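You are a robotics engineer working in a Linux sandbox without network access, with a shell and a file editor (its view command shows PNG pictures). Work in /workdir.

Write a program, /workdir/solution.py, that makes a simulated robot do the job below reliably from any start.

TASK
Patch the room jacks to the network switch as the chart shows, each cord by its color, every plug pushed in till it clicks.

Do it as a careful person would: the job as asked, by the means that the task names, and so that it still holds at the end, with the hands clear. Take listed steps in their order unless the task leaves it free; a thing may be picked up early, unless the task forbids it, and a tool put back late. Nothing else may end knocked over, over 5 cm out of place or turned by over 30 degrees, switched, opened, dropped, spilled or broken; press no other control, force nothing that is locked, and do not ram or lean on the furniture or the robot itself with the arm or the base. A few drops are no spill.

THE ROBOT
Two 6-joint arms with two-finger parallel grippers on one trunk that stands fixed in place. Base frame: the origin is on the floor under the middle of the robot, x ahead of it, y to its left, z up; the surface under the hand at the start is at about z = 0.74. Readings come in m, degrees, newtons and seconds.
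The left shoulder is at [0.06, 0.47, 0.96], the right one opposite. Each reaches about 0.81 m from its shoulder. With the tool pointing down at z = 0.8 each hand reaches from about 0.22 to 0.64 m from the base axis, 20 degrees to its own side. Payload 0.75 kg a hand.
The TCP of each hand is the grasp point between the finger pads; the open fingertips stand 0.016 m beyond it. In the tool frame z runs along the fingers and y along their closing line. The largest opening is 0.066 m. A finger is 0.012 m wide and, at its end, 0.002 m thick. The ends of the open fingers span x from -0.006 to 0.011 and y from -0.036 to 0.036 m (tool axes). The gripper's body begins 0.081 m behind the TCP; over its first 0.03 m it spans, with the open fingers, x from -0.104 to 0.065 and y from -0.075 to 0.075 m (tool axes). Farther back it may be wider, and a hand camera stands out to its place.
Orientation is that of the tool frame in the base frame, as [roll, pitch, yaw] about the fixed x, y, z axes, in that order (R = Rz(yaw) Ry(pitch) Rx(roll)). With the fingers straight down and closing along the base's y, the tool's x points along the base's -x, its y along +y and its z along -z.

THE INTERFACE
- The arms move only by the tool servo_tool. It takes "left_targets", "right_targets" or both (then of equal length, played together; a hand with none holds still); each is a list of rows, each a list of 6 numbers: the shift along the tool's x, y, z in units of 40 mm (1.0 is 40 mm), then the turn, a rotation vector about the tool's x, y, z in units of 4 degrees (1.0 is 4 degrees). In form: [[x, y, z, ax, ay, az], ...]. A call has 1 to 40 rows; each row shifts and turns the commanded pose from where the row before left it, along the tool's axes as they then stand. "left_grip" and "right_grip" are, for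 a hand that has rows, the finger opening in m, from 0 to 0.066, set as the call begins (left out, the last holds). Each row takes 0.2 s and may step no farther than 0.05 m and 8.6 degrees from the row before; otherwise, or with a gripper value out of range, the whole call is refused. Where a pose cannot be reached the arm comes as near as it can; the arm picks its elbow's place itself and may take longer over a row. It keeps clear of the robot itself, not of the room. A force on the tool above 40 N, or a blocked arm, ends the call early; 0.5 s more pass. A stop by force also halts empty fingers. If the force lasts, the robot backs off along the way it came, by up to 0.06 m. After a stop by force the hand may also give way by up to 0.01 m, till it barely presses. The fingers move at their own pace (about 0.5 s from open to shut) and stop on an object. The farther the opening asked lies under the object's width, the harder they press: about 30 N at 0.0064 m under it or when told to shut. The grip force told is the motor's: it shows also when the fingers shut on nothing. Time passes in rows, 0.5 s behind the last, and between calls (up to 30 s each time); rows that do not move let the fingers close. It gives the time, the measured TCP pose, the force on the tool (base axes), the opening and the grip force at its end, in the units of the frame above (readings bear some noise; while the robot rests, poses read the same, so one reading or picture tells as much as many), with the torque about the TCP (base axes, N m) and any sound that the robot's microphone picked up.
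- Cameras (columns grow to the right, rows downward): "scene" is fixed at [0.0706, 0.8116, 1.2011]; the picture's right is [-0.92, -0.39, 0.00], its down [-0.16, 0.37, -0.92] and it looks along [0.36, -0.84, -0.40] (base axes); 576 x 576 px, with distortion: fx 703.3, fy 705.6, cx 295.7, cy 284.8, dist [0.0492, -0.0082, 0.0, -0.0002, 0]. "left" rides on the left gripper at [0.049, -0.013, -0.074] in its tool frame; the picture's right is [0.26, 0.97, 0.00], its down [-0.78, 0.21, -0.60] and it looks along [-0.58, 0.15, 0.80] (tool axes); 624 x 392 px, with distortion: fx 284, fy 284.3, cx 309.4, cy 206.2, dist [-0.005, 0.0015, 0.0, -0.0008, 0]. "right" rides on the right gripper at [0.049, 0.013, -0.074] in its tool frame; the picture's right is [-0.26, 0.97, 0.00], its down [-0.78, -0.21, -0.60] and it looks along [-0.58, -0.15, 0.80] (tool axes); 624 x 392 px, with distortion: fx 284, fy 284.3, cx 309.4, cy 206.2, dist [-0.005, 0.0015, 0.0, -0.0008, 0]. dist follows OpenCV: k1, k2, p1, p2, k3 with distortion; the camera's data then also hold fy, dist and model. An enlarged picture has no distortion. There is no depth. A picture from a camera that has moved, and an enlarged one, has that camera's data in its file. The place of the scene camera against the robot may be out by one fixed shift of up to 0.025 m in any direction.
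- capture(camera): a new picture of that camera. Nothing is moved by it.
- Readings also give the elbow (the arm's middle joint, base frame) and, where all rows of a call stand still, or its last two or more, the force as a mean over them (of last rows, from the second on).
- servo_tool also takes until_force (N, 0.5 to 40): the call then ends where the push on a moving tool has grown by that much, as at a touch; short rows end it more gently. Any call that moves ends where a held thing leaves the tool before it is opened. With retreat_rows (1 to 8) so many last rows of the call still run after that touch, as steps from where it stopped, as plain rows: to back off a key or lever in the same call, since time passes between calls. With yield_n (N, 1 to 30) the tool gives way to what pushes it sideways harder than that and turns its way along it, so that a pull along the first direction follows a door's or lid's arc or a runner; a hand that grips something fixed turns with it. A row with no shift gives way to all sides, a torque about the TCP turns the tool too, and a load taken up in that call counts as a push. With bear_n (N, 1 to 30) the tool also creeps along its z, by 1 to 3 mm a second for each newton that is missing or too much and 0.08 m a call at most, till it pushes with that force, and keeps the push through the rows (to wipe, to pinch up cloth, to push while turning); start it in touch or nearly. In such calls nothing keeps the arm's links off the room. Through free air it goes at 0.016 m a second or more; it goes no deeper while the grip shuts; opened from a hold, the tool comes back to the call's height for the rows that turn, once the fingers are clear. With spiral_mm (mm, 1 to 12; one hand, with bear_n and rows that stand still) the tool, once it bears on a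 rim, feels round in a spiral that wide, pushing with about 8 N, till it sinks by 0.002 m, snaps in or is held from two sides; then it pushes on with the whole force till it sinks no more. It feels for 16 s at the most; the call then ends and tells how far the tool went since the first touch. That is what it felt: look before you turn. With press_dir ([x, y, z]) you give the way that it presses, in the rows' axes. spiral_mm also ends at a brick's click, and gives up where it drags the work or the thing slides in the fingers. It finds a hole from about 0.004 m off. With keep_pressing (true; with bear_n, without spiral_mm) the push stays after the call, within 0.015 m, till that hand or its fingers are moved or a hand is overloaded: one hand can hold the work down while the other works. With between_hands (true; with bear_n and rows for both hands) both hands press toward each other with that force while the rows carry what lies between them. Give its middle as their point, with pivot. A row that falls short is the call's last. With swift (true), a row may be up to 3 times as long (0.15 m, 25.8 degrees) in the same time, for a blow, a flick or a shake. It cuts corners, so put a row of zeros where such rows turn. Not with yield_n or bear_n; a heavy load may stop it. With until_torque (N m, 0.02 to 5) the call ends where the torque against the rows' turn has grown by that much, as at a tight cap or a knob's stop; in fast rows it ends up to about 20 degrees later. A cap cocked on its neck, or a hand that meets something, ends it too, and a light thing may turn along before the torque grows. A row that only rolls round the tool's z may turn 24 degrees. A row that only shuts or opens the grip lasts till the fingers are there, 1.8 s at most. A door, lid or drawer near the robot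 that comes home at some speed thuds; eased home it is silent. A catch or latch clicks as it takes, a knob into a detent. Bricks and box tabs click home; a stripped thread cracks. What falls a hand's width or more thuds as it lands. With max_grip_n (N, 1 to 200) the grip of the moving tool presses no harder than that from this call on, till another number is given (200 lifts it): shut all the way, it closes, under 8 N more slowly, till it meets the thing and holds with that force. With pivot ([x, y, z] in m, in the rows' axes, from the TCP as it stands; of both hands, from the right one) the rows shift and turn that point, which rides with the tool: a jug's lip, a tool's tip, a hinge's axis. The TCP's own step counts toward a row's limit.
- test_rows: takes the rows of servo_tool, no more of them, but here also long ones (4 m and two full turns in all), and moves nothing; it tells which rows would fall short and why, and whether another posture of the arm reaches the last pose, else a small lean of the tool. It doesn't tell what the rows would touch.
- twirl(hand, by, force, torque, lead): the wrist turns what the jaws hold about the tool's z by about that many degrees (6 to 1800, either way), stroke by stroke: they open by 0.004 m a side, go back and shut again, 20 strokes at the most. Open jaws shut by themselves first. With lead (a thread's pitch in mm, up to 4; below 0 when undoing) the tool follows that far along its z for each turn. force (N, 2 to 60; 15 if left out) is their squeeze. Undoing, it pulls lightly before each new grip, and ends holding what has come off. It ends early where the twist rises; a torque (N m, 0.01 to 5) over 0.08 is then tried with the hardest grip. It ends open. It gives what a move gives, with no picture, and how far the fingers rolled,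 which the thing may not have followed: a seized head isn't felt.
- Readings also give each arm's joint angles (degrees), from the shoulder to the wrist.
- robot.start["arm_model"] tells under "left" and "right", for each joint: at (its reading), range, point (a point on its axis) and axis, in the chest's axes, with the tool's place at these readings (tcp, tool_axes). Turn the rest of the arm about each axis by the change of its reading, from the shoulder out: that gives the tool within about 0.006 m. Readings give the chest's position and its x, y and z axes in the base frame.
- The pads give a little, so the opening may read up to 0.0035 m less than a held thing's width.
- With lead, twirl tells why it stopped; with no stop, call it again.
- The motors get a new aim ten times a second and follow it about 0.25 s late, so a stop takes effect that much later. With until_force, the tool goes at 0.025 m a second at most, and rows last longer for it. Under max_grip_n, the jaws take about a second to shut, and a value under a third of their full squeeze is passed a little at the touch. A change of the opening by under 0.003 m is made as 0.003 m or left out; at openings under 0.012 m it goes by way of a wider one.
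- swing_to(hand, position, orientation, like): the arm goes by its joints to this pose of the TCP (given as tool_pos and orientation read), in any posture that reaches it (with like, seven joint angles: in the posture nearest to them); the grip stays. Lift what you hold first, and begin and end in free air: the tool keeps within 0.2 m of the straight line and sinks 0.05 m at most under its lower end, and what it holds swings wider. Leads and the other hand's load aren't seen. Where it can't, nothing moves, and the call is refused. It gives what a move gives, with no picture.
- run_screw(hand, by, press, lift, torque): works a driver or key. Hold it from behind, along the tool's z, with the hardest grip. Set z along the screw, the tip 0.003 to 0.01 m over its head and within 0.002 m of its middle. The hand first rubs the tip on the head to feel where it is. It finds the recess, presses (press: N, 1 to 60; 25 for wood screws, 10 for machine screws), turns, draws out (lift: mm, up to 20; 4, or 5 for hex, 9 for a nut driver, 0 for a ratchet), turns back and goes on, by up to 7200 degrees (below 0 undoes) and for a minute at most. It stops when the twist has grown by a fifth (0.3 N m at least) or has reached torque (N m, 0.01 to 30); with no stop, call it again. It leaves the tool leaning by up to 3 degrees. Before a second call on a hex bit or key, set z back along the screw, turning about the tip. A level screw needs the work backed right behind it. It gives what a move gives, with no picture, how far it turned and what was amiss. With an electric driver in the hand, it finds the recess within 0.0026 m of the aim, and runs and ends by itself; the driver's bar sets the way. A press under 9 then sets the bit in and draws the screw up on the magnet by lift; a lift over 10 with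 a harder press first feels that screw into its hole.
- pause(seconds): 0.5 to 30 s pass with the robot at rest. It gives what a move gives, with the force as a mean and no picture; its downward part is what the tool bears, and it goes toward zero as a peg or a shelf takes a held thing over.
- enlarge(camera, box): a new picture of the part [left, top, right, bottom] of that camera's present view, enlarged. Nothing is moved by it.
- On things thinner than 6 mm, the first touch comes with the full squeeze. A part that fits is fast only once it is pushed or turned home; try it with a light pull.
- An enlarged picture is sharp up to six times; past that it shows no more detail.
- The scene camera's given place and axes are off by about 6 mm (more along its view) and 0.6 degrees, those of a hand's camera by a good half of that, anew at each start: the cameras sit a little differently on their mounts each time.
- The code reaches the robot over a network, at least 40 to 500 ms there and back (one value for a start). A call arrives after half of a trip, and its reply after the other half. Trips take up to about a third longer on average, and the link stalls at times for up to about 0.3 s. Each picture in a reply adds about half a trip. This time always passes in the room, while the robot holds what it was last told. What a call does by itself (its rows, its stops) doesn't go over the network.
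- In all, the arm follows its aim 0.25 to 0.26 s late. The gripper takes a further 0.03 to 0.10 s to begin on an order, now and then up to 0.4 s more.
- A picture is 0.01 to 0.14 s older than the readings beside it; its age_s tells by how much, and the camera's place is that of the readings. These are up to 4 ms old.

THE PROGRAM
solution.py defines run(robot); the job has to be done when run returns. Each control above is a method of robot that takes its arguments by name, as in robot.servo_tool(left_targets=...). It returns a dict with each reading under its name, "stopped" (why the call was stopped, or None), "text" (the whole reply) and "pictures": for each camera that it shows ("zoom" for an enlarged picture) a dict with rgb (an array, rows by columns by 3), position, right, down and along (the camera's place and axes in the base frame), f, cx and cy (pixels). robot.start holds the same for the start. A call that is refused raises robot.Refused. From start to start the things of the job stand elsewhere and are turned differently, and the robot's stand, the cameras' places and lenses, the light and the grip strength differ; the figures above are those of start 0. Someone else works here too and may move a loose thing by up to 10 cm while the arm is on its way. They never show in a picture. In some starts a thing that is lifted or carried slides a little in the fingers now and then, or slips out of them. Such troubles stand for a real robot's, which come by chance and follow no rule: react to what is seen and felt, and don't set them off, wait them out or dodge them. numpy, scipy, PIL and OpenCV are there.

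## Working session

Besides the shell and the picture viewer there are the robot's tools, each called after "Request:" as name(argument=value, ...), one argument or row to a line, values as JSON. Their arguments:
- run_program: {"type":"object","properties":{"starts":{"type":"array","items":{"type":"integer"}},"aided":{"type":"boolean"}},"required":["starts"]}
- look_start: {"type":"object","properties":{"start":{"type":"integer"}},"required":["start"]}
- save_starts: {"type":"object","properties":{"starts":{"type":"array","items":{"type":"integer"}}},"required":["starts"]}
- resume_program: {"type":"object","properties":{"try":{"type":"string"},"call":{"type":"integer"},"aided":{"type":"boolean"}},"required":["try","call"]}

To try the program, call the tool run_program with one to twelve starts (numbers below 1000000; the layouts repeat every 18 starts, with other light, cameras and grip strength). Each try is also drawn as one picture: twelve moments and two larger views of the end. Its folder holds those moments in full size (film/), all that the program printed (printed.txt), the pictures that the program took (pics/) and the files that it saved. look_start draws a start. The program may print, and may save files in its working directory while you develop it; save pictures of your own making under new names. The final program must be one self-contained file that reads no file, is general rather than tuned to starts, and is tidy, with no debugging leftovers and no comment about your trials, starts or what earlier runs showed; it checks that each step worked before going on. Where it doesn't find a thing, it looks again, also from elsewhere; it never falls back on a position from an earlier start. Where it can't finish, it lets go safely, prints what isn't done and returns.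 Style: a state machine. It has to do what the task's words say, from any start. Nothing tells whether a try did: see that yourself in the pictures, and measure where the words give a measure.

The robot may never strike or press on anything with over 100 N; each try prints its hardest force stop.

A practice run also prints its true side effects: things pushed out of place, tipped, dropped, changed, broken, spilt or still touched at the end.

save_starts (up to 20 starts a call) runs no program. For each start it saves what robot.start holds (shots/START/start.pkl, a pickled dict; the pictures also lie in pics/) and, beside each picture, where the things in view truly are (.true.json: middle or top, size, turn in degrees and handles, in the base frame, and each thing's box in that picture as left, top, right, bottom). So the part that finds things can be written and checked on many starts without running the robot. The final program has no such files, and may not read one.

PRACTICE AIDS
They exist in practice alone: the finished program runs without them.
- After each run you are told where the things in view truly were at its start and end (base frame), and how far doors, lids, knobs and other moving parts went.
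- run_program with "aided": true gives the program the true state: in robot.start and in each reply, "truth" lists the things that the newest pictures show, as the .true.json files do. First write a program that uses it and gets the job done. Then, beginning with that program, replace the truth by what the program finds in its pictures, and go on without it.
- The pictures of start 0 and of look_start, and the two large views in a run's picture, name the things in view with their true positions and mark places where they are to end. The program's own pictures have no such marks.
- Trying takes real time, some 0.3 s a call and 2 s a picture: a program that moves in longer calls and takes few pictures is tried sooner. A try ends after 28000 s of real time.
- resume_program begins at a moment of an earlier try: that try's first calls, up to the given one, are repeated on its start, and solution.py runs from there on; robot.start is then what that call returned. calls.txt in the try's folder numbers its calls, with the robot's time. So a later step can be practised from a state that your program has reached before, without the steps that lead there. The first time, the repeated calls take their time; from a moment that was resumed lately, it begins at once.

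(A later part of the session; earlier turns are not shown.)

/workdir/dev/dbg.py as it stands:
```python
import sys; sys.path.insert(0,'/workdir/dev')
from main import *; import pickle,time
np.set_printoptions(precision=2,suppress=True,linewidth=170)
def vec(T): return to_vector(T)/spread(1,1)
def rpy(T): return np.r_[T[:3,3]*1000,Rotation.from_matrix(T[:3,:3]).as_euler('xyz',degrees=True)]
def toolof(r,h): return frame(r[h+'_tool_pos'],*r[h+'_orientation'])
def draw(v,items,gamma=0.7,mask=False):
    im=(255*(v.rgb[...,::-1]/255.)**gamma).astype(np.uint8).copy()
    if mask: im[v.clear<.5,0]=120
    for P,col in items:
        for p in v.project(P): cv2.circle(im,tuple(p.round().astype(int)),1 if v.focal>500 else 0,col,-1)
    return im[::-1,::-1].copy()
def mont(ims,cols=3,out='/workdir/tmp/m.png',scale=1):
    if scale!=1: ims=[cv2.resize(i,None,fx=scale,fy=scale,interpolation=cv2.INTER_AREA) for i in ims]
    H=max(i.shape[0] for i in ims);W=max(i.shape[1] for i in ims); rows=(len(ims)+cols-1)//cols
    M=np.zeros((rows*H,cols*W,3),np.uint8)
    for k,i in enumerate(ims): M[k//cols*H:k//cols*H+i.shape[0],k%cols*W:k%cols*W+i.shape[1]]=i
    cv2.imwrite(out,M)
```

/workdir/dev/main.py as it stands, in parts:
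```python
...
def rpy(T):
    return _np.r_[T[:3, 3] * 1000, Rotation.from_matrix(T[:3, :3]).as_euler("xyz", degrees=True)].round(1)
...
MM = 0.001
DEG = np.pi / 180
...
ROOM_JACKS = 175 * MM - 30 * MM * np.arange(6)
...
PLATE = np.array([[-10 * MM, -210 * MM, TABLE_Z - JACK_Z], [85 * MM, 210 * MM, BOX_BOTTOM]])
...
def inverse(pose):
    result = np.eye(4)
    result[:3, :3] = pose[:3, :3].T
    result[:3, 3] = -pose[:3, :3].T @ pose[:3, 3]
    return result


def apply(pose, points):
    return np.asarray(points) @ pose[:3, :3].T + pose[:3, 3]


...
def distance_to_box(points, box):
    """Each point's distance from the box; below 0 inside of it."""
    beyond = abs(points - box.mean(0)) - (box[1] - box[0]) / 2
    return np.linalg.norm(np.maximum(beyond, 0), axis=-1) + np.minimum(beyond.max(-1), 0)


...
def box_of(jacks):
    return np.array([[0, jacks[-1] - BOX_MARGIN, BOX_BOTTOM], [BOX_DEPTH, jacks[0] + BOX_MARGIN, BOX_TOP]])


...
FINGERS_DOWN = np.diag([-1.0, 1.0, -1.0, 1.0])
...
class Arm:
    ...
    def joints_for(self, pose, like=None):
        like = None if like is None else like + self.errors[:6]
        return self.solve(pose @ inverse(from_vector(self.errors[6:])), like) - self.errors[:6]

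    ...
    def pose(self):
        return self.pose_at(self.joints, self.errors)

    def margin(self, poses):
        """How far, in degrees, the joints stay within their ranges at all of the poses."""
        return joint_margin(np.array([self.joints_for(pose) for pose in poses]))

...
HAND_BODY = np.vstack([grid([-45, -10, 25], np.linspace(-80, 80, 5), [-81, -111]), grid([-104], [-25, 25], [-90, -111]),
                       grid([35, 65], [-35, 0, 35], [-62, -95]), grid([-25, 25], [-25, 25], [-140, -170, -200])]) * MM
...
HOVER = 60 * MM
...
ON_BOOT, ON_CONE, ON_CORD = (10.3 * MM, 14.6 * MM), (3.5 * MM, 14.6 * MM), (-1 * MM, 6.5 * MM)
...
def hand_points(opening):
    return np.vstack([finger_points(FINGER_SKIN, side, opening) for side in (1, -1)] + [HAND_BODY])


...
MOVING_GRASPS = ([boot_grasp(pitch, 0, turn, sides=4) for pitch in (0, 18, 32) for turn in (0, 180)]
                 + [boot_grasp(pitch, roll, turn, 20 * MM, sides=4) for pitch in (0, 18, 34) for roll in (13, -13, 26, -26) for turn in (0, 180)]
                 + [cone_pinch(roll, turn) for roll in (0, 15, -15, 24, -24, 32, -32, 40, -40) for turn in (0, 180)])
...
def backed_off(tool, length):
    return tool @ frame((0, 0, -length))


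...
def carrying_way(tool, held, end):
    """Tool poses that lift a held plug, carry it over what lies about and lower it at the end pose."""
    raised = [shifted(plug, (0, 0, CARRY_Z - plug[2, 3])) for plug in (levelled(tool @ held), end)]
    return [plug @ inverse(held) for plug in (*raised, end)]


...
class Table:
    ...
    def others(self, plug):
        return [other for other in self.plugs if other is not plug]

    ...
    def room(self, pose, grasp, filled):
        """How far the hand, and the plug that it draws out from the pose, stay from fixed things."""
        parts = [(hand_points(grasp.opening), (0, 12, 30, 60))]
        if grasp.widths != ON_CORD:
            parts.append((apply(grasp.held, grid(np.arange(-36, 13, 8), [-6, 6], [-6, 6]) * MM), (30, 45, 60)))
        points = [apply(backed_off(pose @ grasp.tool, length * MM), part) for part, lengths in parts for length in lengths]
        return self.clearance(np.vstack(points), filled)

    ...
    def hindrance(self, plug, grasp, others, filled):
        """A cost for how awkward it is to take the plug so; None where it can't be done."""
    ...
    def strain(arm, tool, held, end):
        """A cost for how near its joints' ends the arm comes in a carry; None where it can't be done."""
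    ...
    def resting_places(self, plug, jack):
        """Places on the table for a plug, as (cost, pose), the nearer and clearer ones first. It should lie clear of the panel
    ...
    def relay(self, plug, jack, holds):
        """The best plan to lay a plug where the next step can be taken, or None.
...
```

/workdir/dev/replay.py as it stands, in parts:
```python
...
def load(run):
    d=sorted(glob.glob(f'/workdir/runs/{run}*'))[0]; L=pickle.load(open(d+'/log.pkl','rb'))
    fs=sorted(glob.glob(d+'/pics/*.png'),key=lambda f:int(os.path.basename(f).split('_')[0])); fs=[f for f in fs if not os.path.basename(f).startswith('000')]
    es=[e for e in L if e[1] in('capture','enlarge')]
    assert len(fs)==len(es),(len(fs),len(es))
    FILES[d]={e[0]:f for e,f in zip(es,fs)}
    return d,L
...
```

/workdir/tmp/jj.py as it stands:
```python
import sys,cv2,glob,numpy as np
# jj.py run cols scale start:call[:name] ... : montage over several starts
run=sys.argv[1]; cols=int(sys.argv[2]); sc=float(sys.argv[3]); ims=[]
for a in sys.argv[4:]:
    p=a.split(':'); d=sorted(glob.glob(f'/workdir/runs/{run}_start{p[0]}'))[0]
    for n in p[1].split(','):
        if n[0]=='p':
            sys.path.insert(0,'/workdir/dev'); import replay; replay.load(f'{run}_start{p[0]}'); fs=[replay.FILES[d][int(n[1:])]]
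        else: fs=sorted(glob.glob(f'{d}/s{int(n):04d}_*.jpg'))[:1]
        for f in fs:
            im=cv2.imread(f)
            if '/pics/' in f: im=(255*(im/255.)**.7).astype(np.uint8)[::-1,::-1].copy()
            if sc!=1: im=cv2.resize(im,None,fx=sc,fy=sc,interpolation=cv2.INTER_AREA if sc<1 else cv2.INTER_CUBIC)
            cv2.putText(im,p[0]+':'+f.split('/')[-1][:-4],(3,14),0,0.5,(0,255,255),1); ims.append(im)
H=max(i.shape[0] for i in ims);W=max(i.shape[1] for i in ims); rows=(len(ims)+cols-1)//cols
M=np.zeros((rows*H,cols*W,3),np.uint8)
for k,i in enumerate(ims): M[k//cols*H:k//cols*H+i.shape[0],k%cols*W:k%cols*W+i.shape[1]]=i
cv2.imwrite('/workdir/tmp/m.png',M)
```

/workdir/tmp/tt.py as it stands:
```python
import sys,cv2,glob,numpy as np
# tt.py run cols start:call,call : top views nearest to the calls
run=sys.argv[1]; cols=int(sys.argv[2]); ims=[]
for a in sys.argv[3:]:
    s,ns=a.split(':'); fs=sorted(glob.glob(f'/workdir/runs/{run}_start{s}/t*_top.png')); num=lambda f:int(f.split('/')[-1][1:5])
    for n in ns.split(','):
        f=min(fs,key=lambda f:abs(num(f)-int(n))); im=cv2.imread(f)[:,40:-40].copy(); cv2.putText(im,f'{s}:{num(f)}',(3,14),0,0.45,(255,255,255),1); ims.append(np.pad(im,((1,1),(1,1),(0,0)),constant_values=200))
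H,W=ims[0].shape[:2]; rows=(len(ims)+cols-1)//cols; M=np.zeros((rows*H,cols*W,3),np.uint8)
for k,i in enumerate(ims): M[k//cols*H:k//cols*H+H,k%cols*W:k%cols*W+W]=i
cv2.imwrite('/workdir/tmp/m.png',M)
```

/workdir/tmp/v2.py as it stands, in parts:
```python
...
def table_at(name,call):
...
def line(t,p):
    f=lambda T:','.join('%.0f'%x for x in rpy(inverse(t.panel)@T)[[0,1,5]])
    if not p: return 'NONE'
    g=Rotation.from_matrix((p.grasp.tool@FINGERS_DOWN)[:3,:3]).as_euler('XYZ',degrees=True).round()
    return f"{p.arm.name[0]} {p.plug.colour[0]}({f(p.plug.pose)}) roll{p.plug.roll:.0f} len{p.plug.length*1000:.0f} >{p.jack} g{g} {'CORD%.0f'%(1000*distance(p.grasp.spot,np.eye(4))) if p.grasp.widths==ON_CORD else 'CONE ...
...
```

```bash
cd /workdir; grep -E "option|covers|PLAN" runs/035_start66/log.txt | awk -F'[][]' '$2<=220' | cut -c1-170; cat tmp/l.sh; tmp/l.sh 035_start66 196 208 170; python3 tmp/tt.py 035 4 66:55,118,196,356
```

```text
[55]   covers {'red': [0.0, 477.0, 0.0, 0.0], 'green': [0.0, 0.0, 472.0, 0.0], 'blue': [126.0, 0.0, 0.0, 0.0], 'yellow': [0.0, 0.0, 0.0, 482.0]}
[55]    option green [-22.5 -25.5  83.7] 7 1.3 (np.float64(19.0), True)
[55]    option red [ -27.4   54.3 -100.5] 1 1.6 (np.float64(26.9), True)
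[55] PLAN left green [-22.5 -25.5 -43.6   0.    0.   83.7] jack 7 grasp [-24.   0. 180.] 16 rest [-100.     0.   -43.6    0.     0.    83.7] 5.0  CONE0
[82]   covers {'red': [0.0, 477.0, 0.0, 0.0], 'green': [0.0, 0.0, 472.0, 0.0], 'blue': [340.0, 0.0, 0.0, 0.0], 'yellow': [0.0, 0.0, 0.0, 477.0]}
[82]    option green [-97.5   0.4  87.9] 7 -7.8 (np.float64(0.7), False)
[82] PLAN left green [-97.5   0.4 -43.6   0.    0.   87.9] jack 7 grasp [ -0. -25.   0.] 22 rest None -7.8  
[118]   covers {'red': [0.0, 480.0, 0.0, 0.0], 'green': [0.0, 0.0, 447.0, 0.0], 'blue': [126.0, 0.0, 0.0, 0.0], 'yellow': [0.0, 0.0, 0.0, 486.0]}
[118]    option red [ -27.5   54.7 -100.5] 1 1.7 (np.float64(26.4), True)
[118]    option yellow [-127.7   14.3 -103.4] 5 7.7 (np.float64(0.7), False)
[118] PLAN left yellow [-127.7   14.3  -43.6    0.     0.  -103.4] jack 5 grasp [ -0. -25.   0.] 22 rest None 7.7  
[159]   covers {'red': [0.0, 483.0, 0.0, 0.0], 'green': [0.0, 0.0, 458.0, 0.0], 'blue': [340.0, 0.0, 0.0, 0.0], 'yellow': [0.0, 0.0, 0.0, 486.0]}
[159]    option green [-62.3 -18.2  58. ] 3 -0.9 (np.float64(2.9), False)
[159] PLAN left green [-62.3 -18.2 -43.6   0.    0.   58. ] jack 3 grasp [ -8. -25.   0.] 20 rest None -0.9  
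[196]   covers {'red': [0.0, 446.0, 18.0, 2.0], 'blue': [338.0, 0.0, 0.0, 0.0], 'yellow': [0.0, 0.0, 16.0, 464.0]}
[196]    option red [ -26.    54.  -100.9] 1 1.6 (np.float64(26.1), True)
[196] PLAN left red [ -26.    54.   -43.6    0.     0.  -100.9] jack 1 grasp [  0. -25.   0.] 16 rest [-115.     0.   -43.6    0.     0.  -100.9] 7.6  TAIL168
[219]   covers {'red': [0.0, 458.0, 4.0, 0.0], 'blue': [225.0, 0.0, 0.0, 0.0], 'yellow': [0.0, 0.0, 18.0, 464.0]}
[219]    option red [ -25.6   54.3 -100.5] 1 1.5 (np.float64(33.3), True)
[219]    option blue [-146.8 -130.8   95.9] 6 8.8 (np.float64(3.1), False)
[219] PLAN left blue [-146.8 -130.8  -43.6    0.     0.    95.9] jack 6 grasp [ -0. -18.   0.] 22 rest None 8.8  
#!/bin/sh
# l.sh RUN from to [width] : a part of a run's log
awk -v a=$2 -v b=$3 '{n=$1; gsub(/[\[\]]/,"",n); if (n+0>=a && n+0<=b) print}' /workdir/runs/$1/log.txt | sed 's/  */ /g; s/\[ /[/g; s/ \]/]/g' | grep -v "calib misfit\|option" | cut -c1-${4:-170}
[196] panel left 0.74 312
[196] STATE choose
[196] covers {'red': [0.0, 446.0, 18.0, 2.0], 'blue': [338.0, 0.0, 0.0, 0.0], 'yellow': [0.0, 0.0, 16.0, 464.0]}
[196] PLAN left red [-26. 54. -43.6 0. 0. -100.9] jack 1 grasp [0. -25. 0.] 16 rest [-115. 0. -43.6 0. 0. -100.9] 7.6 TAIL168
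[196] STATE peek
[197] travel left miss [-0.1 0.6 -1.6] lag [0.1 0.31 -0.09 -0.03 0.07 0.2] [2. -1. 0.]
[198] sight cord [0. 0. 0. 0. 0. 0.] 1.0
[199] way in [0. 0. 0. 42.] 0.0 plain 0.0 False
[199] STATE approach
[200] travel left miss [-0.3 0.2 -0.4] lag [0.02 -0. 0.11 -0.01 -0.13 0.14] [-6. -1. -1.]
[201] sight cord [0. -0.5 -0. 0. 0. 0.] 1.0
[202] travel left miss [-0.6 0.7 -0.8] lag [0.01 0.11 -0.03 0.32 0.02 -0.34] [-2. 0. -2.]
[203] sight cord [0. -0. 0. 0. 0. 0.] 1.0
[204] travel left miss [1.4 1.3 4.5] lag [0.23 -0.75 0.08 0.04 0.24 0.29] [-4. 4. 7.]
[205] sight cord [0. 0. 0. 0. 0. 0.] 1.0
[205] STATE take
[206] !! ['stopped in row 6 (left hand): the force on the tool passed its limit at 40 N (the readings are from after the stop); the commanded pose is now the measured one
[206] SETBACK take the left arm's move was cut short 
[206] STATE recover
[208] travel left miss [3.9 -0.5 2.3] lag [-0.01 -0.29 -0.14 -0.58 -0.45 0.1] [3. 2. -3.]
[208] STATE survey
```

View /workdir/tmp/m.png

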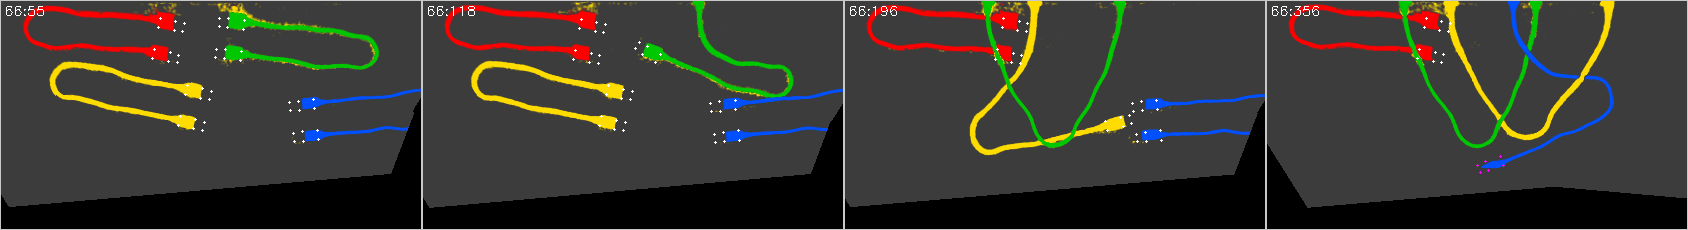

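```bash
cd /workdir; grep -n "PLATE\|def box_of\|TABLE_DEPTH =\|JACK_Z =\|TABLE_Z =\|ROOM_JACKS =\|SWITCH_JACKS =" -A1 src/20_view.py src/10_geometry.py | head -40; grep "^\[206\]" runs/035_start66/log.txt | cut -c1-600; ls runs/035_start66/film | head -20; python3 - <<'EOF'
import pickle,numpy as np
L=pickle.load(open('/workdir/runs/035_start66/log.pkl','rb'))
for n,k,a,r in L:
    if n in(204,206,280,282,365,367) and k!='keep': print(n,k,r['left_tool_pos'],r['left_orientation'],r['left_contact_force'],r['left_torque'])
EOF
python3 -c "
import cv2,glob,numpy as np
a=cv2.imread('/workdir/runs/035_start66/pics/000_scene.png'); print(a.shape); cv2.imwrite('/workdir/tmp/m.png',cv2.resize((255*(a/255.)**.7).astype('u1'),None,fx=1.5,fy=1.5))"
```

```text
src/20_view.py:229:def box_of(jacks):
src/20_view.py-230-    return np.array([[0, jacks[-1] - BOX_MARGIN, BOX_BOTTOM], [BOX_DEPTH, jacks[0] + BOX_MARGIN, BOX_TOP]])
--
src/10_geometry.py:12:TABLE_Z = 0.74
src/10_geometry.py-13-COLOURS = ("blue", "red", "green", "yellow")
--
src/10_geometry.py:16:ROOM_JACKS = 175 * MM - 30 * MM * np.arange(6)
src/10_geometry.py:17:SWITCH_JACKS = -55 * MM - 30 * MM * np.arange(5)
src/10_geometry.py-18-JACK_Y = np.concatenate([ROOM_JACKS, SWITCH_JACKS])
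--
src/10_geometry.py:20:JACK_Z = TABLE_Z + 50 * MM
src/10_geometry.py-21-ALL_JACKS = range(len(JACK_Y))
--
src/10_geometry.py:23:PLATE = np.array([[-10 * MM, -210 * MM, TABLE_Z - JACK_Z], [85 * MM, 210 * MM, BOX_BOTTOM]])
src/10_geometry.py-24-SEATED_DEPTH = 11.8 * MM
src/10_geometry.py:25:TABLE_DEPTH = 0.25
src/10_geometry.py-26-
[206]   !! ['stopped in row 6 (left hand): the force on the tool passed its limit at 40 N (the readings are from after the stop); the commanded pose is now the measured one']
[206] SETBACK take the left arm's move was cut short 
[206] STATE recover
00_0s.png
01_54s.png
02_144s.png
03_248s.png
04_380s.png
05_587s.png
06_904s.png
07_1128s.png
08_1411s.png
09_1763s.png
10_2440s.png
11_2775s.png
204 servo_tool [0.4212, 0.4088, 0.7706] [177.8, 26.4, 83.6] [-3.7, 4.1, 7.2] [-0.07, 0.06, -0.11]
206 servo_tool [0.4214, 0.4086, 0.7698] [177.6, 26.5, 83.1] [-0.7, 1.9, 4.8] [0.07, -0.23, 0.18]
280 servo_tool [0.4225, 0.413, 0.7682] [-178.9, -21.1, -98.7] [-9.1, 5.9, 19.0] [-0.4, 0.01, -0.08]
282 servo_tool [0.4222, 0.4132, 0.7683] [-178.6, -21.2, -99.6] [-0.8, 1.8, 4.7] [-0.01, -0.3, 0.1]
365 servo_tool [0.4344, 0.4024, 0.7785] [-167.5, 25.6, 83.3] [3.3, 7.4, 15.1] [-0.46, -1.29, 0.38]
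367 servo_tool [0.4351, 0.4013, 0.7774] [-168.4, 25.8, 83.8] [-7.5, -0.6, 0.9] [0.13, -0.3, 0.12]
(576, 576, 3)
```

View /workdir/tmp/m.png

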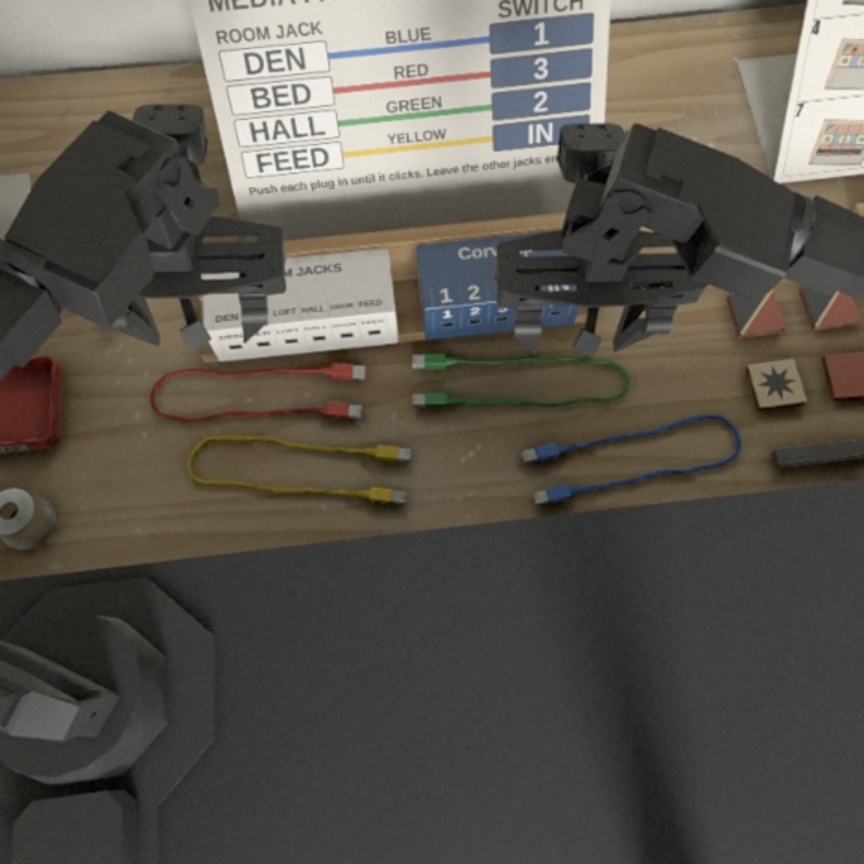

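```bash
cd /workdir; python3 tmp/jj.py 035 3 0.9 66:198,199,201,203,205,366; grep -n "BOX_MARGIN.*=" src/10_geometry.py; sed -n 10,45p src/10_geometry.py
```

```text
22:BOX_BOTTOM, BOX_TOP, BOX_DEPTH, BOX_MARGIN = -30.3 * MM, 39.5 * MM, 75 * MM, 23 * MM
MM = 0.001
DEG = np.pi / 180
TABLE_Z = 0.74
COLOURS = ("blue", "red", "green", "yellow")

# Panel frame: origin on the front faces, midway along the row of jacks; x into the jacks, z up.
ROOM_JACKS = 175 * MM - 30 * MM * np.arange(6)
SWITCH_JACKS = -55 * MM - 30 * MM * np.arange(5)
JACK_Y = np.concatenate([ROOM_JACKS, SWITCH_JACKS])
JACK_HALF = np.array([6.5, 4.53]) * MM
JACK_Z = TABLE_Z + 50 * MM
ALL_JACKS = range(len(JACK_Y))
BOX_BOTTOM, BOX_TOP, BOX_DEPTH, BOX_MARGIN = -30.3 * MM, 39.5 * MM, 75 * MM, 23 * MM
PLATE = np.array([[-10 * MM, -210 * MM, TABLE_Z - JACK_Z], [85 * MM, 210 * MM, BOX_BOTTOM]])
SEATED_DEPTH = 11.8 * MM
TABLE_DEPTH = 0.25

# Plug frame: origin where the nose meets the boot; x toward the tip, z toward the contacts.
NOSE = np.array([[0, -6.02, -4.23], [13.17, 6.02, 4.23]]) * MM
BOOT = np.array([[-23.8, -7.0, -6.38], [0, 7.0, 6.38]]) * MM
CONE = np.array([[-36.4, -4.2, -4.2], [-23.8, 4.2, 4.2]]) * MM
CONE_RADII, CORD_RADIUS = np.array([2.87, 4.76]) * MM, 2.3 * MM
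NOSE_ROUNDING, BOOT_ROUNDING = 0.54 * MM, 1.96 * MM
CONTACT_X, CONTACT_Y = np.array([8.92, 12.76]) * MM, np.linspace(-3.54, 3.54, 8) * MM

PLUG_BODY = np.array([[CONE[0, 0], *BOOT[0, 1:]], [NOSE[1, 0], *BOOT[1, 1:]]])
LYING_Z = TABLE_Z + BOOT[1, 2]
CORD_LENGTH = 0.48

# A finger in tool axes, y counted outward from its pad.
TIP_FRONT = np.array([0, -0.1, 16]) * MM
TIP_BACK = np.array([9.6, -0.1, 16]) * MM
BETWEEN_TIPS = (TIP_FRONT + TIP_BACK) / 2 * [1, 0, 1]
FINGER_RIDGE = np.array([-16, 4.4, -30]) * MM
FINGER_ROOT = np.array([-20, 6, -48]) * MM
FINGER_PARTS = (
```

View /workdir/tmp/m.png

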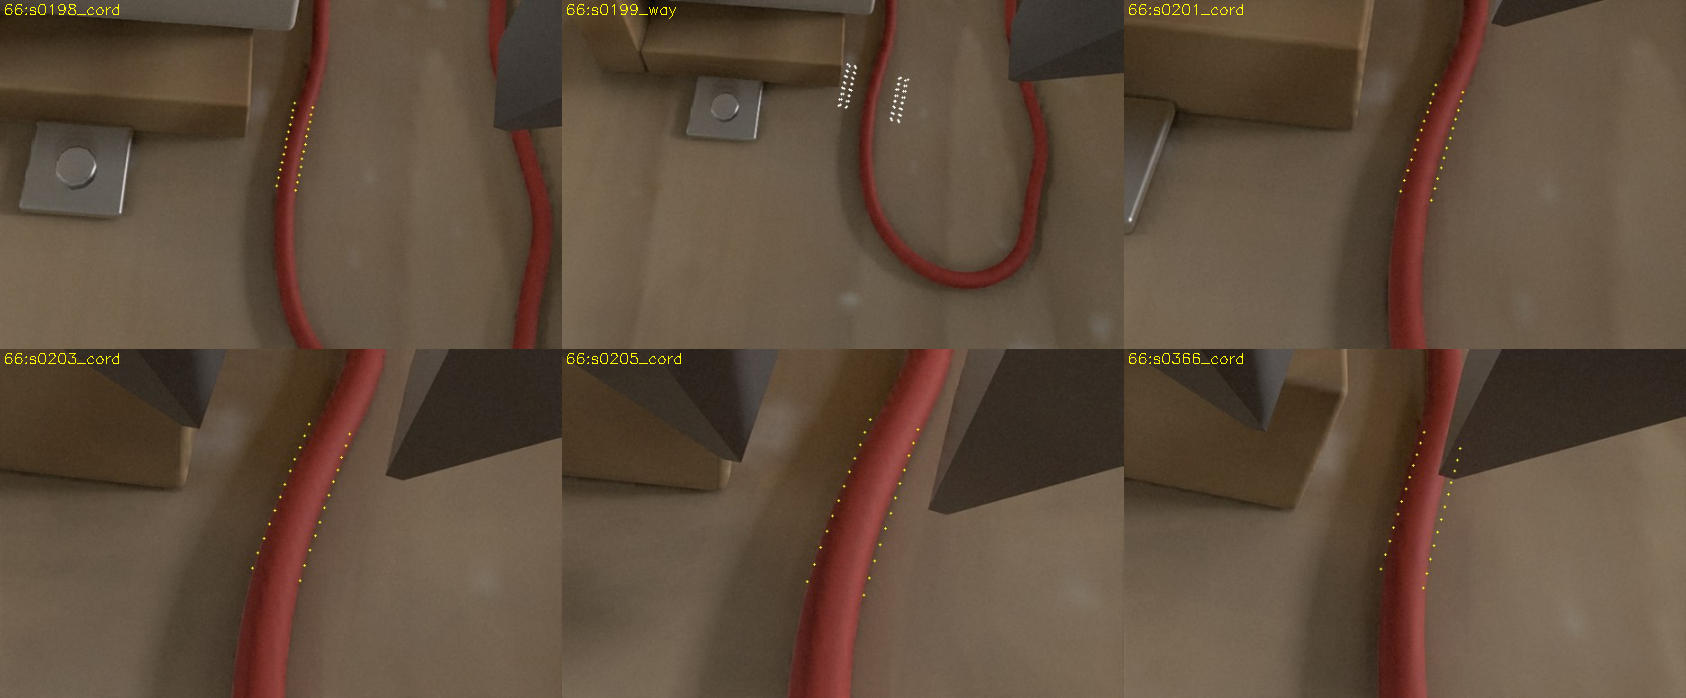

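```bash
cd /workdir; cat tmp/v2.py; cat dev/mkresume.py
```

```text
# v2.py RUN_startS:call ... : plans offline from the survey that ended at that call
import sys; sys.path.insert(0,'/workdir/dev')
from corp import *
import main as M
CH={'blue':(0,6),'red':(1,8),'green':(3,7),'yellow':(5,10)}
import zlib
def table_at(name,call):
    d='/workdir/runs/'+name; log=pickle.load(open(d+'/log.pkl','rb'))
    n,tab=min(((n,o) for n,k,nm,o in log if k=='keep' and nm=='table'),key=lambda e:abs(e[0]-call))
    d0=d if os.path.exists(d+'/pics/000_left.png') and 'arm_model' in log[0][3] and name[:3] not in('032','033','034') else '/workdir/runs/031'+name[3:]
    class R: start=dict(pickle.load(open(d0+'/log.pkl','rb'))[0][3])
    R.start['pictures']={c:dict(R.start['pictures'][c],rgb=cv2.imread(f'{d0}/pics/000_{c}.png')[...,::-1].copy()) for c in('left','right')}
    arms=[Arm(R,x) for x in('left','right')]
    for a,e in zip(arms,tab[4]): a.errors=e
    t=Table(arms,Calibration(arms,tab[0])); t.filled=dict(tab[1]); t.plugs=[Plug(*p[:4]) for p in tab[2] if p[3]]
    t.plugs=[p for p in t.plugs if all(distance(p.pose,o)>.03 for o in t.seated(p.colour))]
    t.top=top=TopView(tab[3][3] if tab[3] else t.panel)
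    if tab[3]:
        top.colours=np.frombuffer(zlib.decompress(tab[3][0]),'u1').reshape(top.colours.shape).astype(np.float32)/31
        top.steepness=np.frombuffer(zlib.decompress(tab[3][1]),bool).reshape(top.steepness.shape).astype(np.float32); top.eyes=tab[3][2]; t.places=tab[3][4]
        t.tried=[Plan(arms[a=='right'],Plug(*p),j,Grasp(*g),r,c) for a,p,j,g,r,c in tab[3][5]]
    elif os.path.exists(f'/workdir/tmp/corpus/{name}.pkl'):
        C=corpus(name); scans=max((g for g,_ in surveys(C) if g[0]<=n),key=lambda g:g[0])
        for k in scans:
            if k<=n: top.add(viewof(C[k]),C[k]['tool'])
    else:
        im=np.pad(cv2.imread(f'{d}/t{n:04d}_top.png'),((0,0),(70,70),(0,0)))[::-1,::-1].astype(np.float32)
        pal=np.array([[255,80,0],[0,0,255],[0,200,0],[0,220,255]],np.float32)
        top.colours=np.stack([ramp(np.linalg.norm(im-c,axis=2),150,30) for c in pal],-1).astype(np.float32); top.steepness=(im.max(2)>30).astype(np.float32); top.eyes=[apply(t.panel,(-.2,y,.28)) for y in(-.05,.05)]
    t.plugs+=[p for c in CH for p in t.inferred(c)]
    return t,n
def line(t,p):
    f=lambda T:','.join('%.0f'%x for x in rpy(inverse(t.panel)@T)[[0,1,5]])
    if not p: return 'NONE'
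    g=Rotation.from_matrix((p.grasp.tool@FINGERS_DOWN)[:3,:3]).as_euler('XYZ',degrees=True).round()
    return f"{p.arm.name[0]} {p.plug.colour[0]}({f(p.plug.pose)}) roll{p.plug.roll:.0f} len{p.plug.length*1000:.0f} >{p.jack} g{g} {'CORD%.0f'%(1000*distance(p.grasp.spot,np.eye(4))) if p.grasp.widths==ON_CORD else 'CONE%.0f'%p.grasp.spin if p.grasp.widths==ON_CONE else ''} {'' if p.resting is None else 'rest '+f(p.resting)} cost {p.cost:.1f}"
if __name__=='__main__':
  for a in sys.argv[1:]:
    name,calls=a.split(':')
    for call in calls.split(','):
        t,n=table_at(name,int(call)); t0=time.time(); b=t.burdened(); p=t.next_plan(CH)
        print(name,n,'unseen',[t.unseen(c) for c in CH],'burdened',b,line(t,p),'%.0fs'%(time.time()-t0),[(q.colour[0],*rpy(inverse(t.panel)@q.pose)[[0,1,5]].round().astype(int).tolist(),int(q.length*1000)) for q in t.plugs if not q.sure],flush=True)
# mkresume.py BUDGET RUN_startS:call ... : a footer that restores the job's state at those moments
import sys; sys.path.insert(0,'/workdir/dev')
from dbg import *
import glob
out={}
for a in sys.argv[2:]:
    name,call=a.split(':'); call=int(call); d='/workdir/runs/'+name; log=pickle.load(open(d+'/log.pkl','rb'))
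    class R: start=dict(log[0][3]); 
    R.start['pictures']={c:dict(log[0][3]['pictures'][c],rgb=cv2.imread(f'{d}/pics/000_{c}.png')[...,::-1].copy()) for c in('left','right')}
    arms=[Arm(R,n) for n in('left','right')]
    tab=[o for n,k,nm,o in log if k=='keep' and nm=='table' and n<=call][-1]
    t=[r['t'] for n,k,_,r in log if k!='keep' and n<=call and 't' in r][-1]
    out[a]=dict(t=t,panel=tab[0].tolist(),filled=tab[1],errors=[e.tolist() for e in tab[4]],mount=[x.mount.tolist() for x in arms],cast=[list(map(float,x.cast)) for x in arms],shoulder=[x.shoulder.tolist() for x in arms],
        pos=[r['left_tool_pos']+r['right_tool_pos'] for n,k,_,r in log if k!='keep' and n<=call and 'left_tool_pos' in r][-1])
    print(a,t,tab[1])
open('/workdir/dev/res.py','w').write('_MOMENTS = '+repr(out)+'\n_STATE["most"] = '+sys.argv[1]+'''
def resumed(robot):
    robot = Recorder(robot); here = np.r_[robot.start["left_tool_pos"], robot.start["right_tool_pos"]]
    name, m = min(_MOMENTS.items(), key=lambda each: np.linalg.norm(here - each[1]["pos"])); note("RESUMED", name)
    def init(arm, robot, side):
        k = ("left", "right").index(side)
        arm.robot, arm.name, arm.side, arm.clicked = robot, side, 1 - 2 * k, False
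        arm.shoulder, arm.errors, arm.mount, arm.cast = (np.array(m[key][k]) for key in ("shoulder", "errors", "mount", "cast"))
        arm.read(robot.start); arm.command = arm.joints + arm.slack(arm.joints)[0]; arm.lens = arm.look()
    Arm.__init__ = init
    job = Job(robot); job.calibration = c = Calibration(job.arms, np.array(m["panel"])); job.table = Table(job.arms, c)
    c.state[3:] = np.ravel(m["errors"]); c.covariance[:3] *= 1e-4; c.covariance[3:] *= 0.03
    job.table.filled, job.plans = dict(m["filled"]), 1
    job.chart = {'blue': (0, 6), 'red': (1, 8), 'green': (3, 7), 'yellow': (5, 10)}
    job.arm = min(job.arms, key=lambda arm: arm.pose[2, 3]); job.find_panel = job.survey
    try: job.run()
    except Budget: note("CUT OFF"); print("cut off")
    finally: robot.close()
run = resumed
''')
```

```bash
cd /workdir; cat > tmp/w1.py <<'EOF'
import sys; sys.path.insert(0,'/workdir/tmp')
from v2 import *
t,n=table_at('035_start66',55)
p=[q for q in t.plugs if q.colour=='red']; p=max(p,key=lambda q:q.pose[0,3])
for g in MOVING_GRASPS:
    if g.widths==ON_CONE:
        gg=Rotation.from_matrix((g.tool@FINGERS_DOWN)[:3,:3]).as_euler('XYZ',degrees=True).round()
        tool=p.pose@g.tool
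        pts=apply(inverse(t.panel)@tool,hand_points(g.opening))
        print(gg,round(1000*t.room(p.pose,g,t.filled),1),[round(1000*distance_to_box(pts,b).min(),1) for b in (box_of(ROOM_JACKS),PLATE)],t.hindrance(p,g,t.others(p),t.filled),[round(a.margin([tool,backed_off(tool,HOVER)]),1) for a in t.arms], apply(tool,HAND_BODY)[:,2].min().round(3))
EOF
python3 tmp/w1.py
```

```text
[-0.  0.  0.] -27.9 [np.float64(-27.9), np.float64(-6.3)] None [np.float64(27.6), np.float64(-10.4)] 0.818
[ -0.   0. 180.] -29.5 [np.float64(-29.5), np.float64(-6.5)] None [np.float64(27.3), np.float64(-10.4)] 0.818
[15.  0.  0.] -12.5 [np.float64(-12.5), np.float64(-2.9)] None [np.float64(8.1), np.float64(-10.7)] 0.809
[ 15.   0. 180.] -14.2 [np.float64(-14.2), np.float64(-3.0)] None [np.float64(7.6), np.float64(-10.7)] 0.809
[-15.   0.   0.] -33.6 [np.float64(-33.6), np.float64(-7.5)] None [np.float64(31.3), np.float64(-10.6)] 0.809
[-15.   0. 180.] -33.6 [np.float64(-33.6), np.float64(-7.7)] None [np.float64(31.6), np.float64(-10.7)] 0.809
[24.  0.  0.] -3.4 [np.float64(-3.4), np.float64(-1.7)] None [np.float64(0.9), np.float64(-11.5)] 0.8
[ 24.   0. 180.] -4.4 [np.float64(-4.4), np.float64(-1.8)] None [np.float64(-8.6), np.float64(-11.3)] 0.8
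[-24.   0.   0.] -34.6 [np.float64(-28.2), np.float64(-8.3)] None [np.float64(25.9), np.float64(-11.3)] 0.8
[-24.   0. 180.] -34.2 [np.float64(-28.2), np.float64(-8.3)] None [np.float64(26.3), np.float64(-11.4)] 0.8
[32.  0.  0.] -0.9 [np.float64(4.0), np.float64(-0.9)] 15.457073625051024 [np.float64(5.7), np.float64(-12.4)] 0.785
[ 32.   0. 180.] -0.8 [np.float64(3.1), np.float64(-0.8)] 16.39810915166946 [np.float64(5.5), np.float64(-12.2)] 0.785
[-32.   0.   0.] -29.3 [np.float64(-23.7), np.float64(-9.3)] None [np.float64(20.6), np.float64(-12.1)] 0.785
[-32.   0. 180.] -33.5 [np.float64(-33.5), np.float64(-9.3)] None [np.float64(20.9), np.float64(-12.2)] 0.785
[40.  0.  0.] -0.6 [np.float64(10.4), np.float64(-0.6)] 17.113389330200704 [np.float64(12.1), np.float64(-13.6)] 0.77
[ 40.   0. 180.] -0.6 [np.float64(10.4), np.float64(-0.6)] 18.087319764082483 [np.float64(9.9), np.float64(-13.4)] 0.77
[-40.   0.   0.] -34.6 [np.float64(-23.0), np.float64(-9.3)] None [np.float64(12.7), np.float64(-13.1)] 0.77
[-40.   0. 180.] -34.6 [np.float64(-24.3), np.float64(-9.3)] None [np.float64(13.2), np.float64(-13.3)] 0.77
```

```bash
cd /workdir; tmp/l.sh 035_start71 448 462 150; python3 tmp/jj.py 035 4 0.68 71:450,451,453,456,458,474,475,477,480,482,531,557
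```

```text
[448] panel left 0.59 155
[448] STATE choose
[448] covers {'yellow': [8.0, 0.0, 14.0, 429.0]}
[448] PLAN left yellow [-177.6 -1.2 -43.6 0. 0. -97.4] jack 10 grasp [-0. -38. 0.] 22 rest None 10.8 
[448] STATE peek
[449] travel left miss [-0.1 0.2 -1.5] lag [0.05 0.18 0.08 -0.11 -0.12 -0.02] [1. -0. -3.]
[450] sight plug [-0.8 -2.6 2. 0.1 -1.9 0.4] 0.95 0.65 0.07636524340680853
[451] way in [0. 16. 14. 42.] 0.02 plain 1.02 True
[451] STATE approach
[452] travel left miss [0.4 0.4 1.1] lag [0.15 -0.08 -0.12 0.19 0.31 -0.11] [-0. -0. -1.]
[453] sight plug [-2.2 -0.5 -2.3 -2.3 2.5 -0.4] 0.84 0.46 0.0016284726258164529
[454] travel left miss [2.2 -0.2 0.5] lag [0.06 -0. -0.2 -0.09 -0.17 -0.06] [5. 1. -0.]
[456] sight plug [3. -6.1 5.4 1.5 -0.5 -3.1] 0.7 0.28 None
[457] travel left miss [8.9 2.2 3.1] lag [0.69 -0.29 -0.39 -0.58 -0.55 0.54] [7. 2. 0.]
[458] sight plug [2.6 -2.2 -0.1 -0.4 1. 11.4] 0.55 0.1 None
[458] STATE take
[459] travel left miss [8.4 3.7 4.7] lag [0.96 -0.63 -0.17 -0.21 -0.21 0.2] [11. 8. 6.]
[459] landed [8.4 3.7 4.7] [11. 8.1 5.9]
[460] pressed [8. 3.9 4.6] [15.42 6.69 13.17]
[461] closed 0.0 [2.4 1.9 2.8] [8.24 6.73 15.72]
[461] SETBACK take the fingers don't hold the plug 
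[461] STATE recover
```

View /workdir/tmp/m.png

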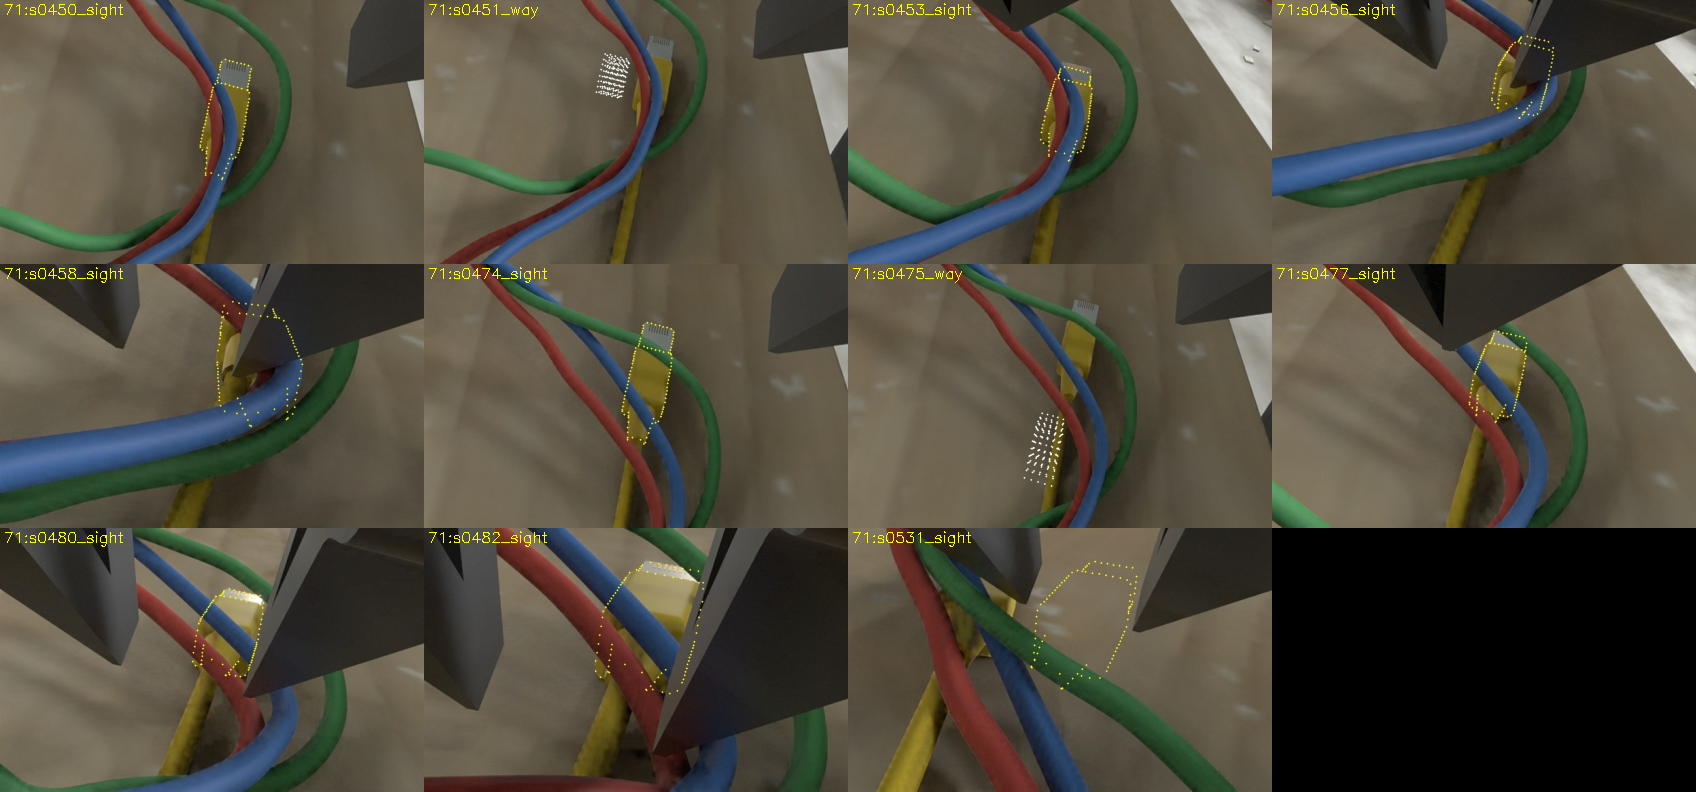

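```bash
cd /workdir; cat > tmp/w1.py <<'EOF'
import sys; sys.path.insert(0,'/workdir/tmp')
from v2 import *
t,n=table_at('035_start66',55)
p=[q for q in t.plugs if q.colour=='red']; p=max(p,key=lambda q:q.pose[0,3])
holds=t.holds(p,t.others(p),MOVING_GRASPS)
print([round(h[0],1) for h in holds])
pl=t.relay(p,1,holds); print(line(t,pl))
_,arm,g=holds[0]
k=0
for cost,rest in t.resting_places(p,1)[:400:8]:
    tool=rest@inverse(g.held)
    print(round(cost,1),rpy(inverse(t.panel)@rest)[[0,1,5]],round(arm.margin([tool]),1),round(1000*t.room(rest,g._replace(tool=inverse(g.held),opening=36*MM),t.filled),1),t.strain(arm,p.pose@g.tool,g.held,rest))
drawn=backed_off(p.pose@g.tool,HOVER)
for T in [p.pose@g.tool,drawn]+carrying_way(drawn,g.held,rest): print((arm.joints_for(T)/DEG).round())
EOF
python3 tmp/w1.py | head -40;  python3 tmp/w1.py | tail -5
```

```text
[np.float64(16.9), np.float64(17.1), np.float64(17.9), np.float64(18.1)]
l r(-27,54,-100) roll-1 len480 >1 g[32.  0.  0.] CONE0 rest -85,20,-75 cost 25.1
2.7 [-145.     40.   -100.46] 15.0 -31.1 1.4329835223395548
3.7 [-100.     40.   -100.46] 11.8 -1.8 1.4329835223395548
4.0 [-160.    -20.    -75.46] 29.2 -44.0 1.4329835223395548
4.3 [-130.    -80.   -100.46] 18.0 -19.6 1.4329835223395548
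4.6 [-130.    -80.    -75.46] 33.8 -23.2 1.4329835223395548
4.7 [-160.    -60.    -75.46] 33.0 -43.1 1.4329835223395548
4.8 [-145.   -100.   -100.46] 20.3 -27.8 1.4329835223395548
5.0 [-130.     80.   -100.46] 15.2 -23.2 1.4329835223395548
5.3 [-115.   -120.    -75.46] 29.3 -12.0 1.4329835223395548
5.4 [-115.    -80.    -50.46] 27.9 -7.9 1.4329835223395548
5.7 [-115.   -140.    -75.46] 26.9 -11.5 1.4329835223395548
5.9 [-100.    -60.    -50.46] 29.6 2.7 1.4329835223395548
6.2 [-145.     20.    -75.46] 25.2 -33.4 1.4329835223395548
6.4 [-130.    -80.    -50.46] 28.4 -19.6 1.4329835223395548
6.7 [-115.   -200.   -100.46] 25.1 -7.9 1.4329835223395548
7.0 [-160.   -180.    -75.46] 22.9 -40.3 1.4329835223395548
7.1 [-115.   -220.   -100.46] 22.4 -7.9 1.4329835223395548
7.5 [-115.   -220.    -75.46] 15.2 -9.7 1.4329835223395548
7.8 [-115.    -40.    -25.46] 26.6 7.9 1.4329835223395548
7.9 [-100.   -120.    -50.46] 22.1 4.1 1.4329835223395548
8.1 [-115.    -60.    -25.46] 24.1 8.4 1.4329835223395548
8.3 [ -85.    120.   -100.46] -0.2 11.3 None
8.5 [-115.    -80.    -25.46] 21.4 8.8 1.4329835223395548
8.8 [-130.    160.   -100.46] -11.6 -31.7 None
9.2 [-145.    100.   -100.46] 14.4 -32.5 1.4329835223395548
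9.4 [-100.     20.    -75.46] 23.5 -7.9 1.4329835223395548
9.5 [-130.    -80.    -25.46] 22.0 -2.6 1.4329835223395548
9.8 [-100.   -280.    -75.46] -0.0 -2.5 None
10.0 [-115.   -260.    -75.46] 6.9 -8.7 1.4329835223395548
10.1 [-85.    80.   -75.46] 18.9 4.1 1.4329835223395548
10.3 [-160.      0.    -25.46] 32.9 -27.3 1.4329835223395548
10.5 [-100.    -40.     -0.46] 20.2 24.8 1.4329835223395548
10.6 [-160.    -20.    -25.46] 30.7 -26.8 1.4329835223395548
10.7 [-100.    -60.     -0.46] 17.3 24.8 1.4329835223395548
10.9 [-115.    -80.     -0.46] 15.1 39.8 1.4329835223395548
11.0 [-85.   100.   -75.46] 17.9 3.7 1.4329835223395548
11.1 [-115.   -140.    -25.46] 11.4 10.2 1.4329835223395548
11.3 [-115.      0.    -50.46] 36.4 -7.9 1.4329835223395548
[-40.  25. 134. 109.  16. -51.]
[-43.  11. 140.  81.  16. -25.]
[-43.   8. 139.  69.  17. -12.]
[-24. -10. 162.  65.  30. -37.]
[-24.  18. 163. 113.  31. -92.]
```

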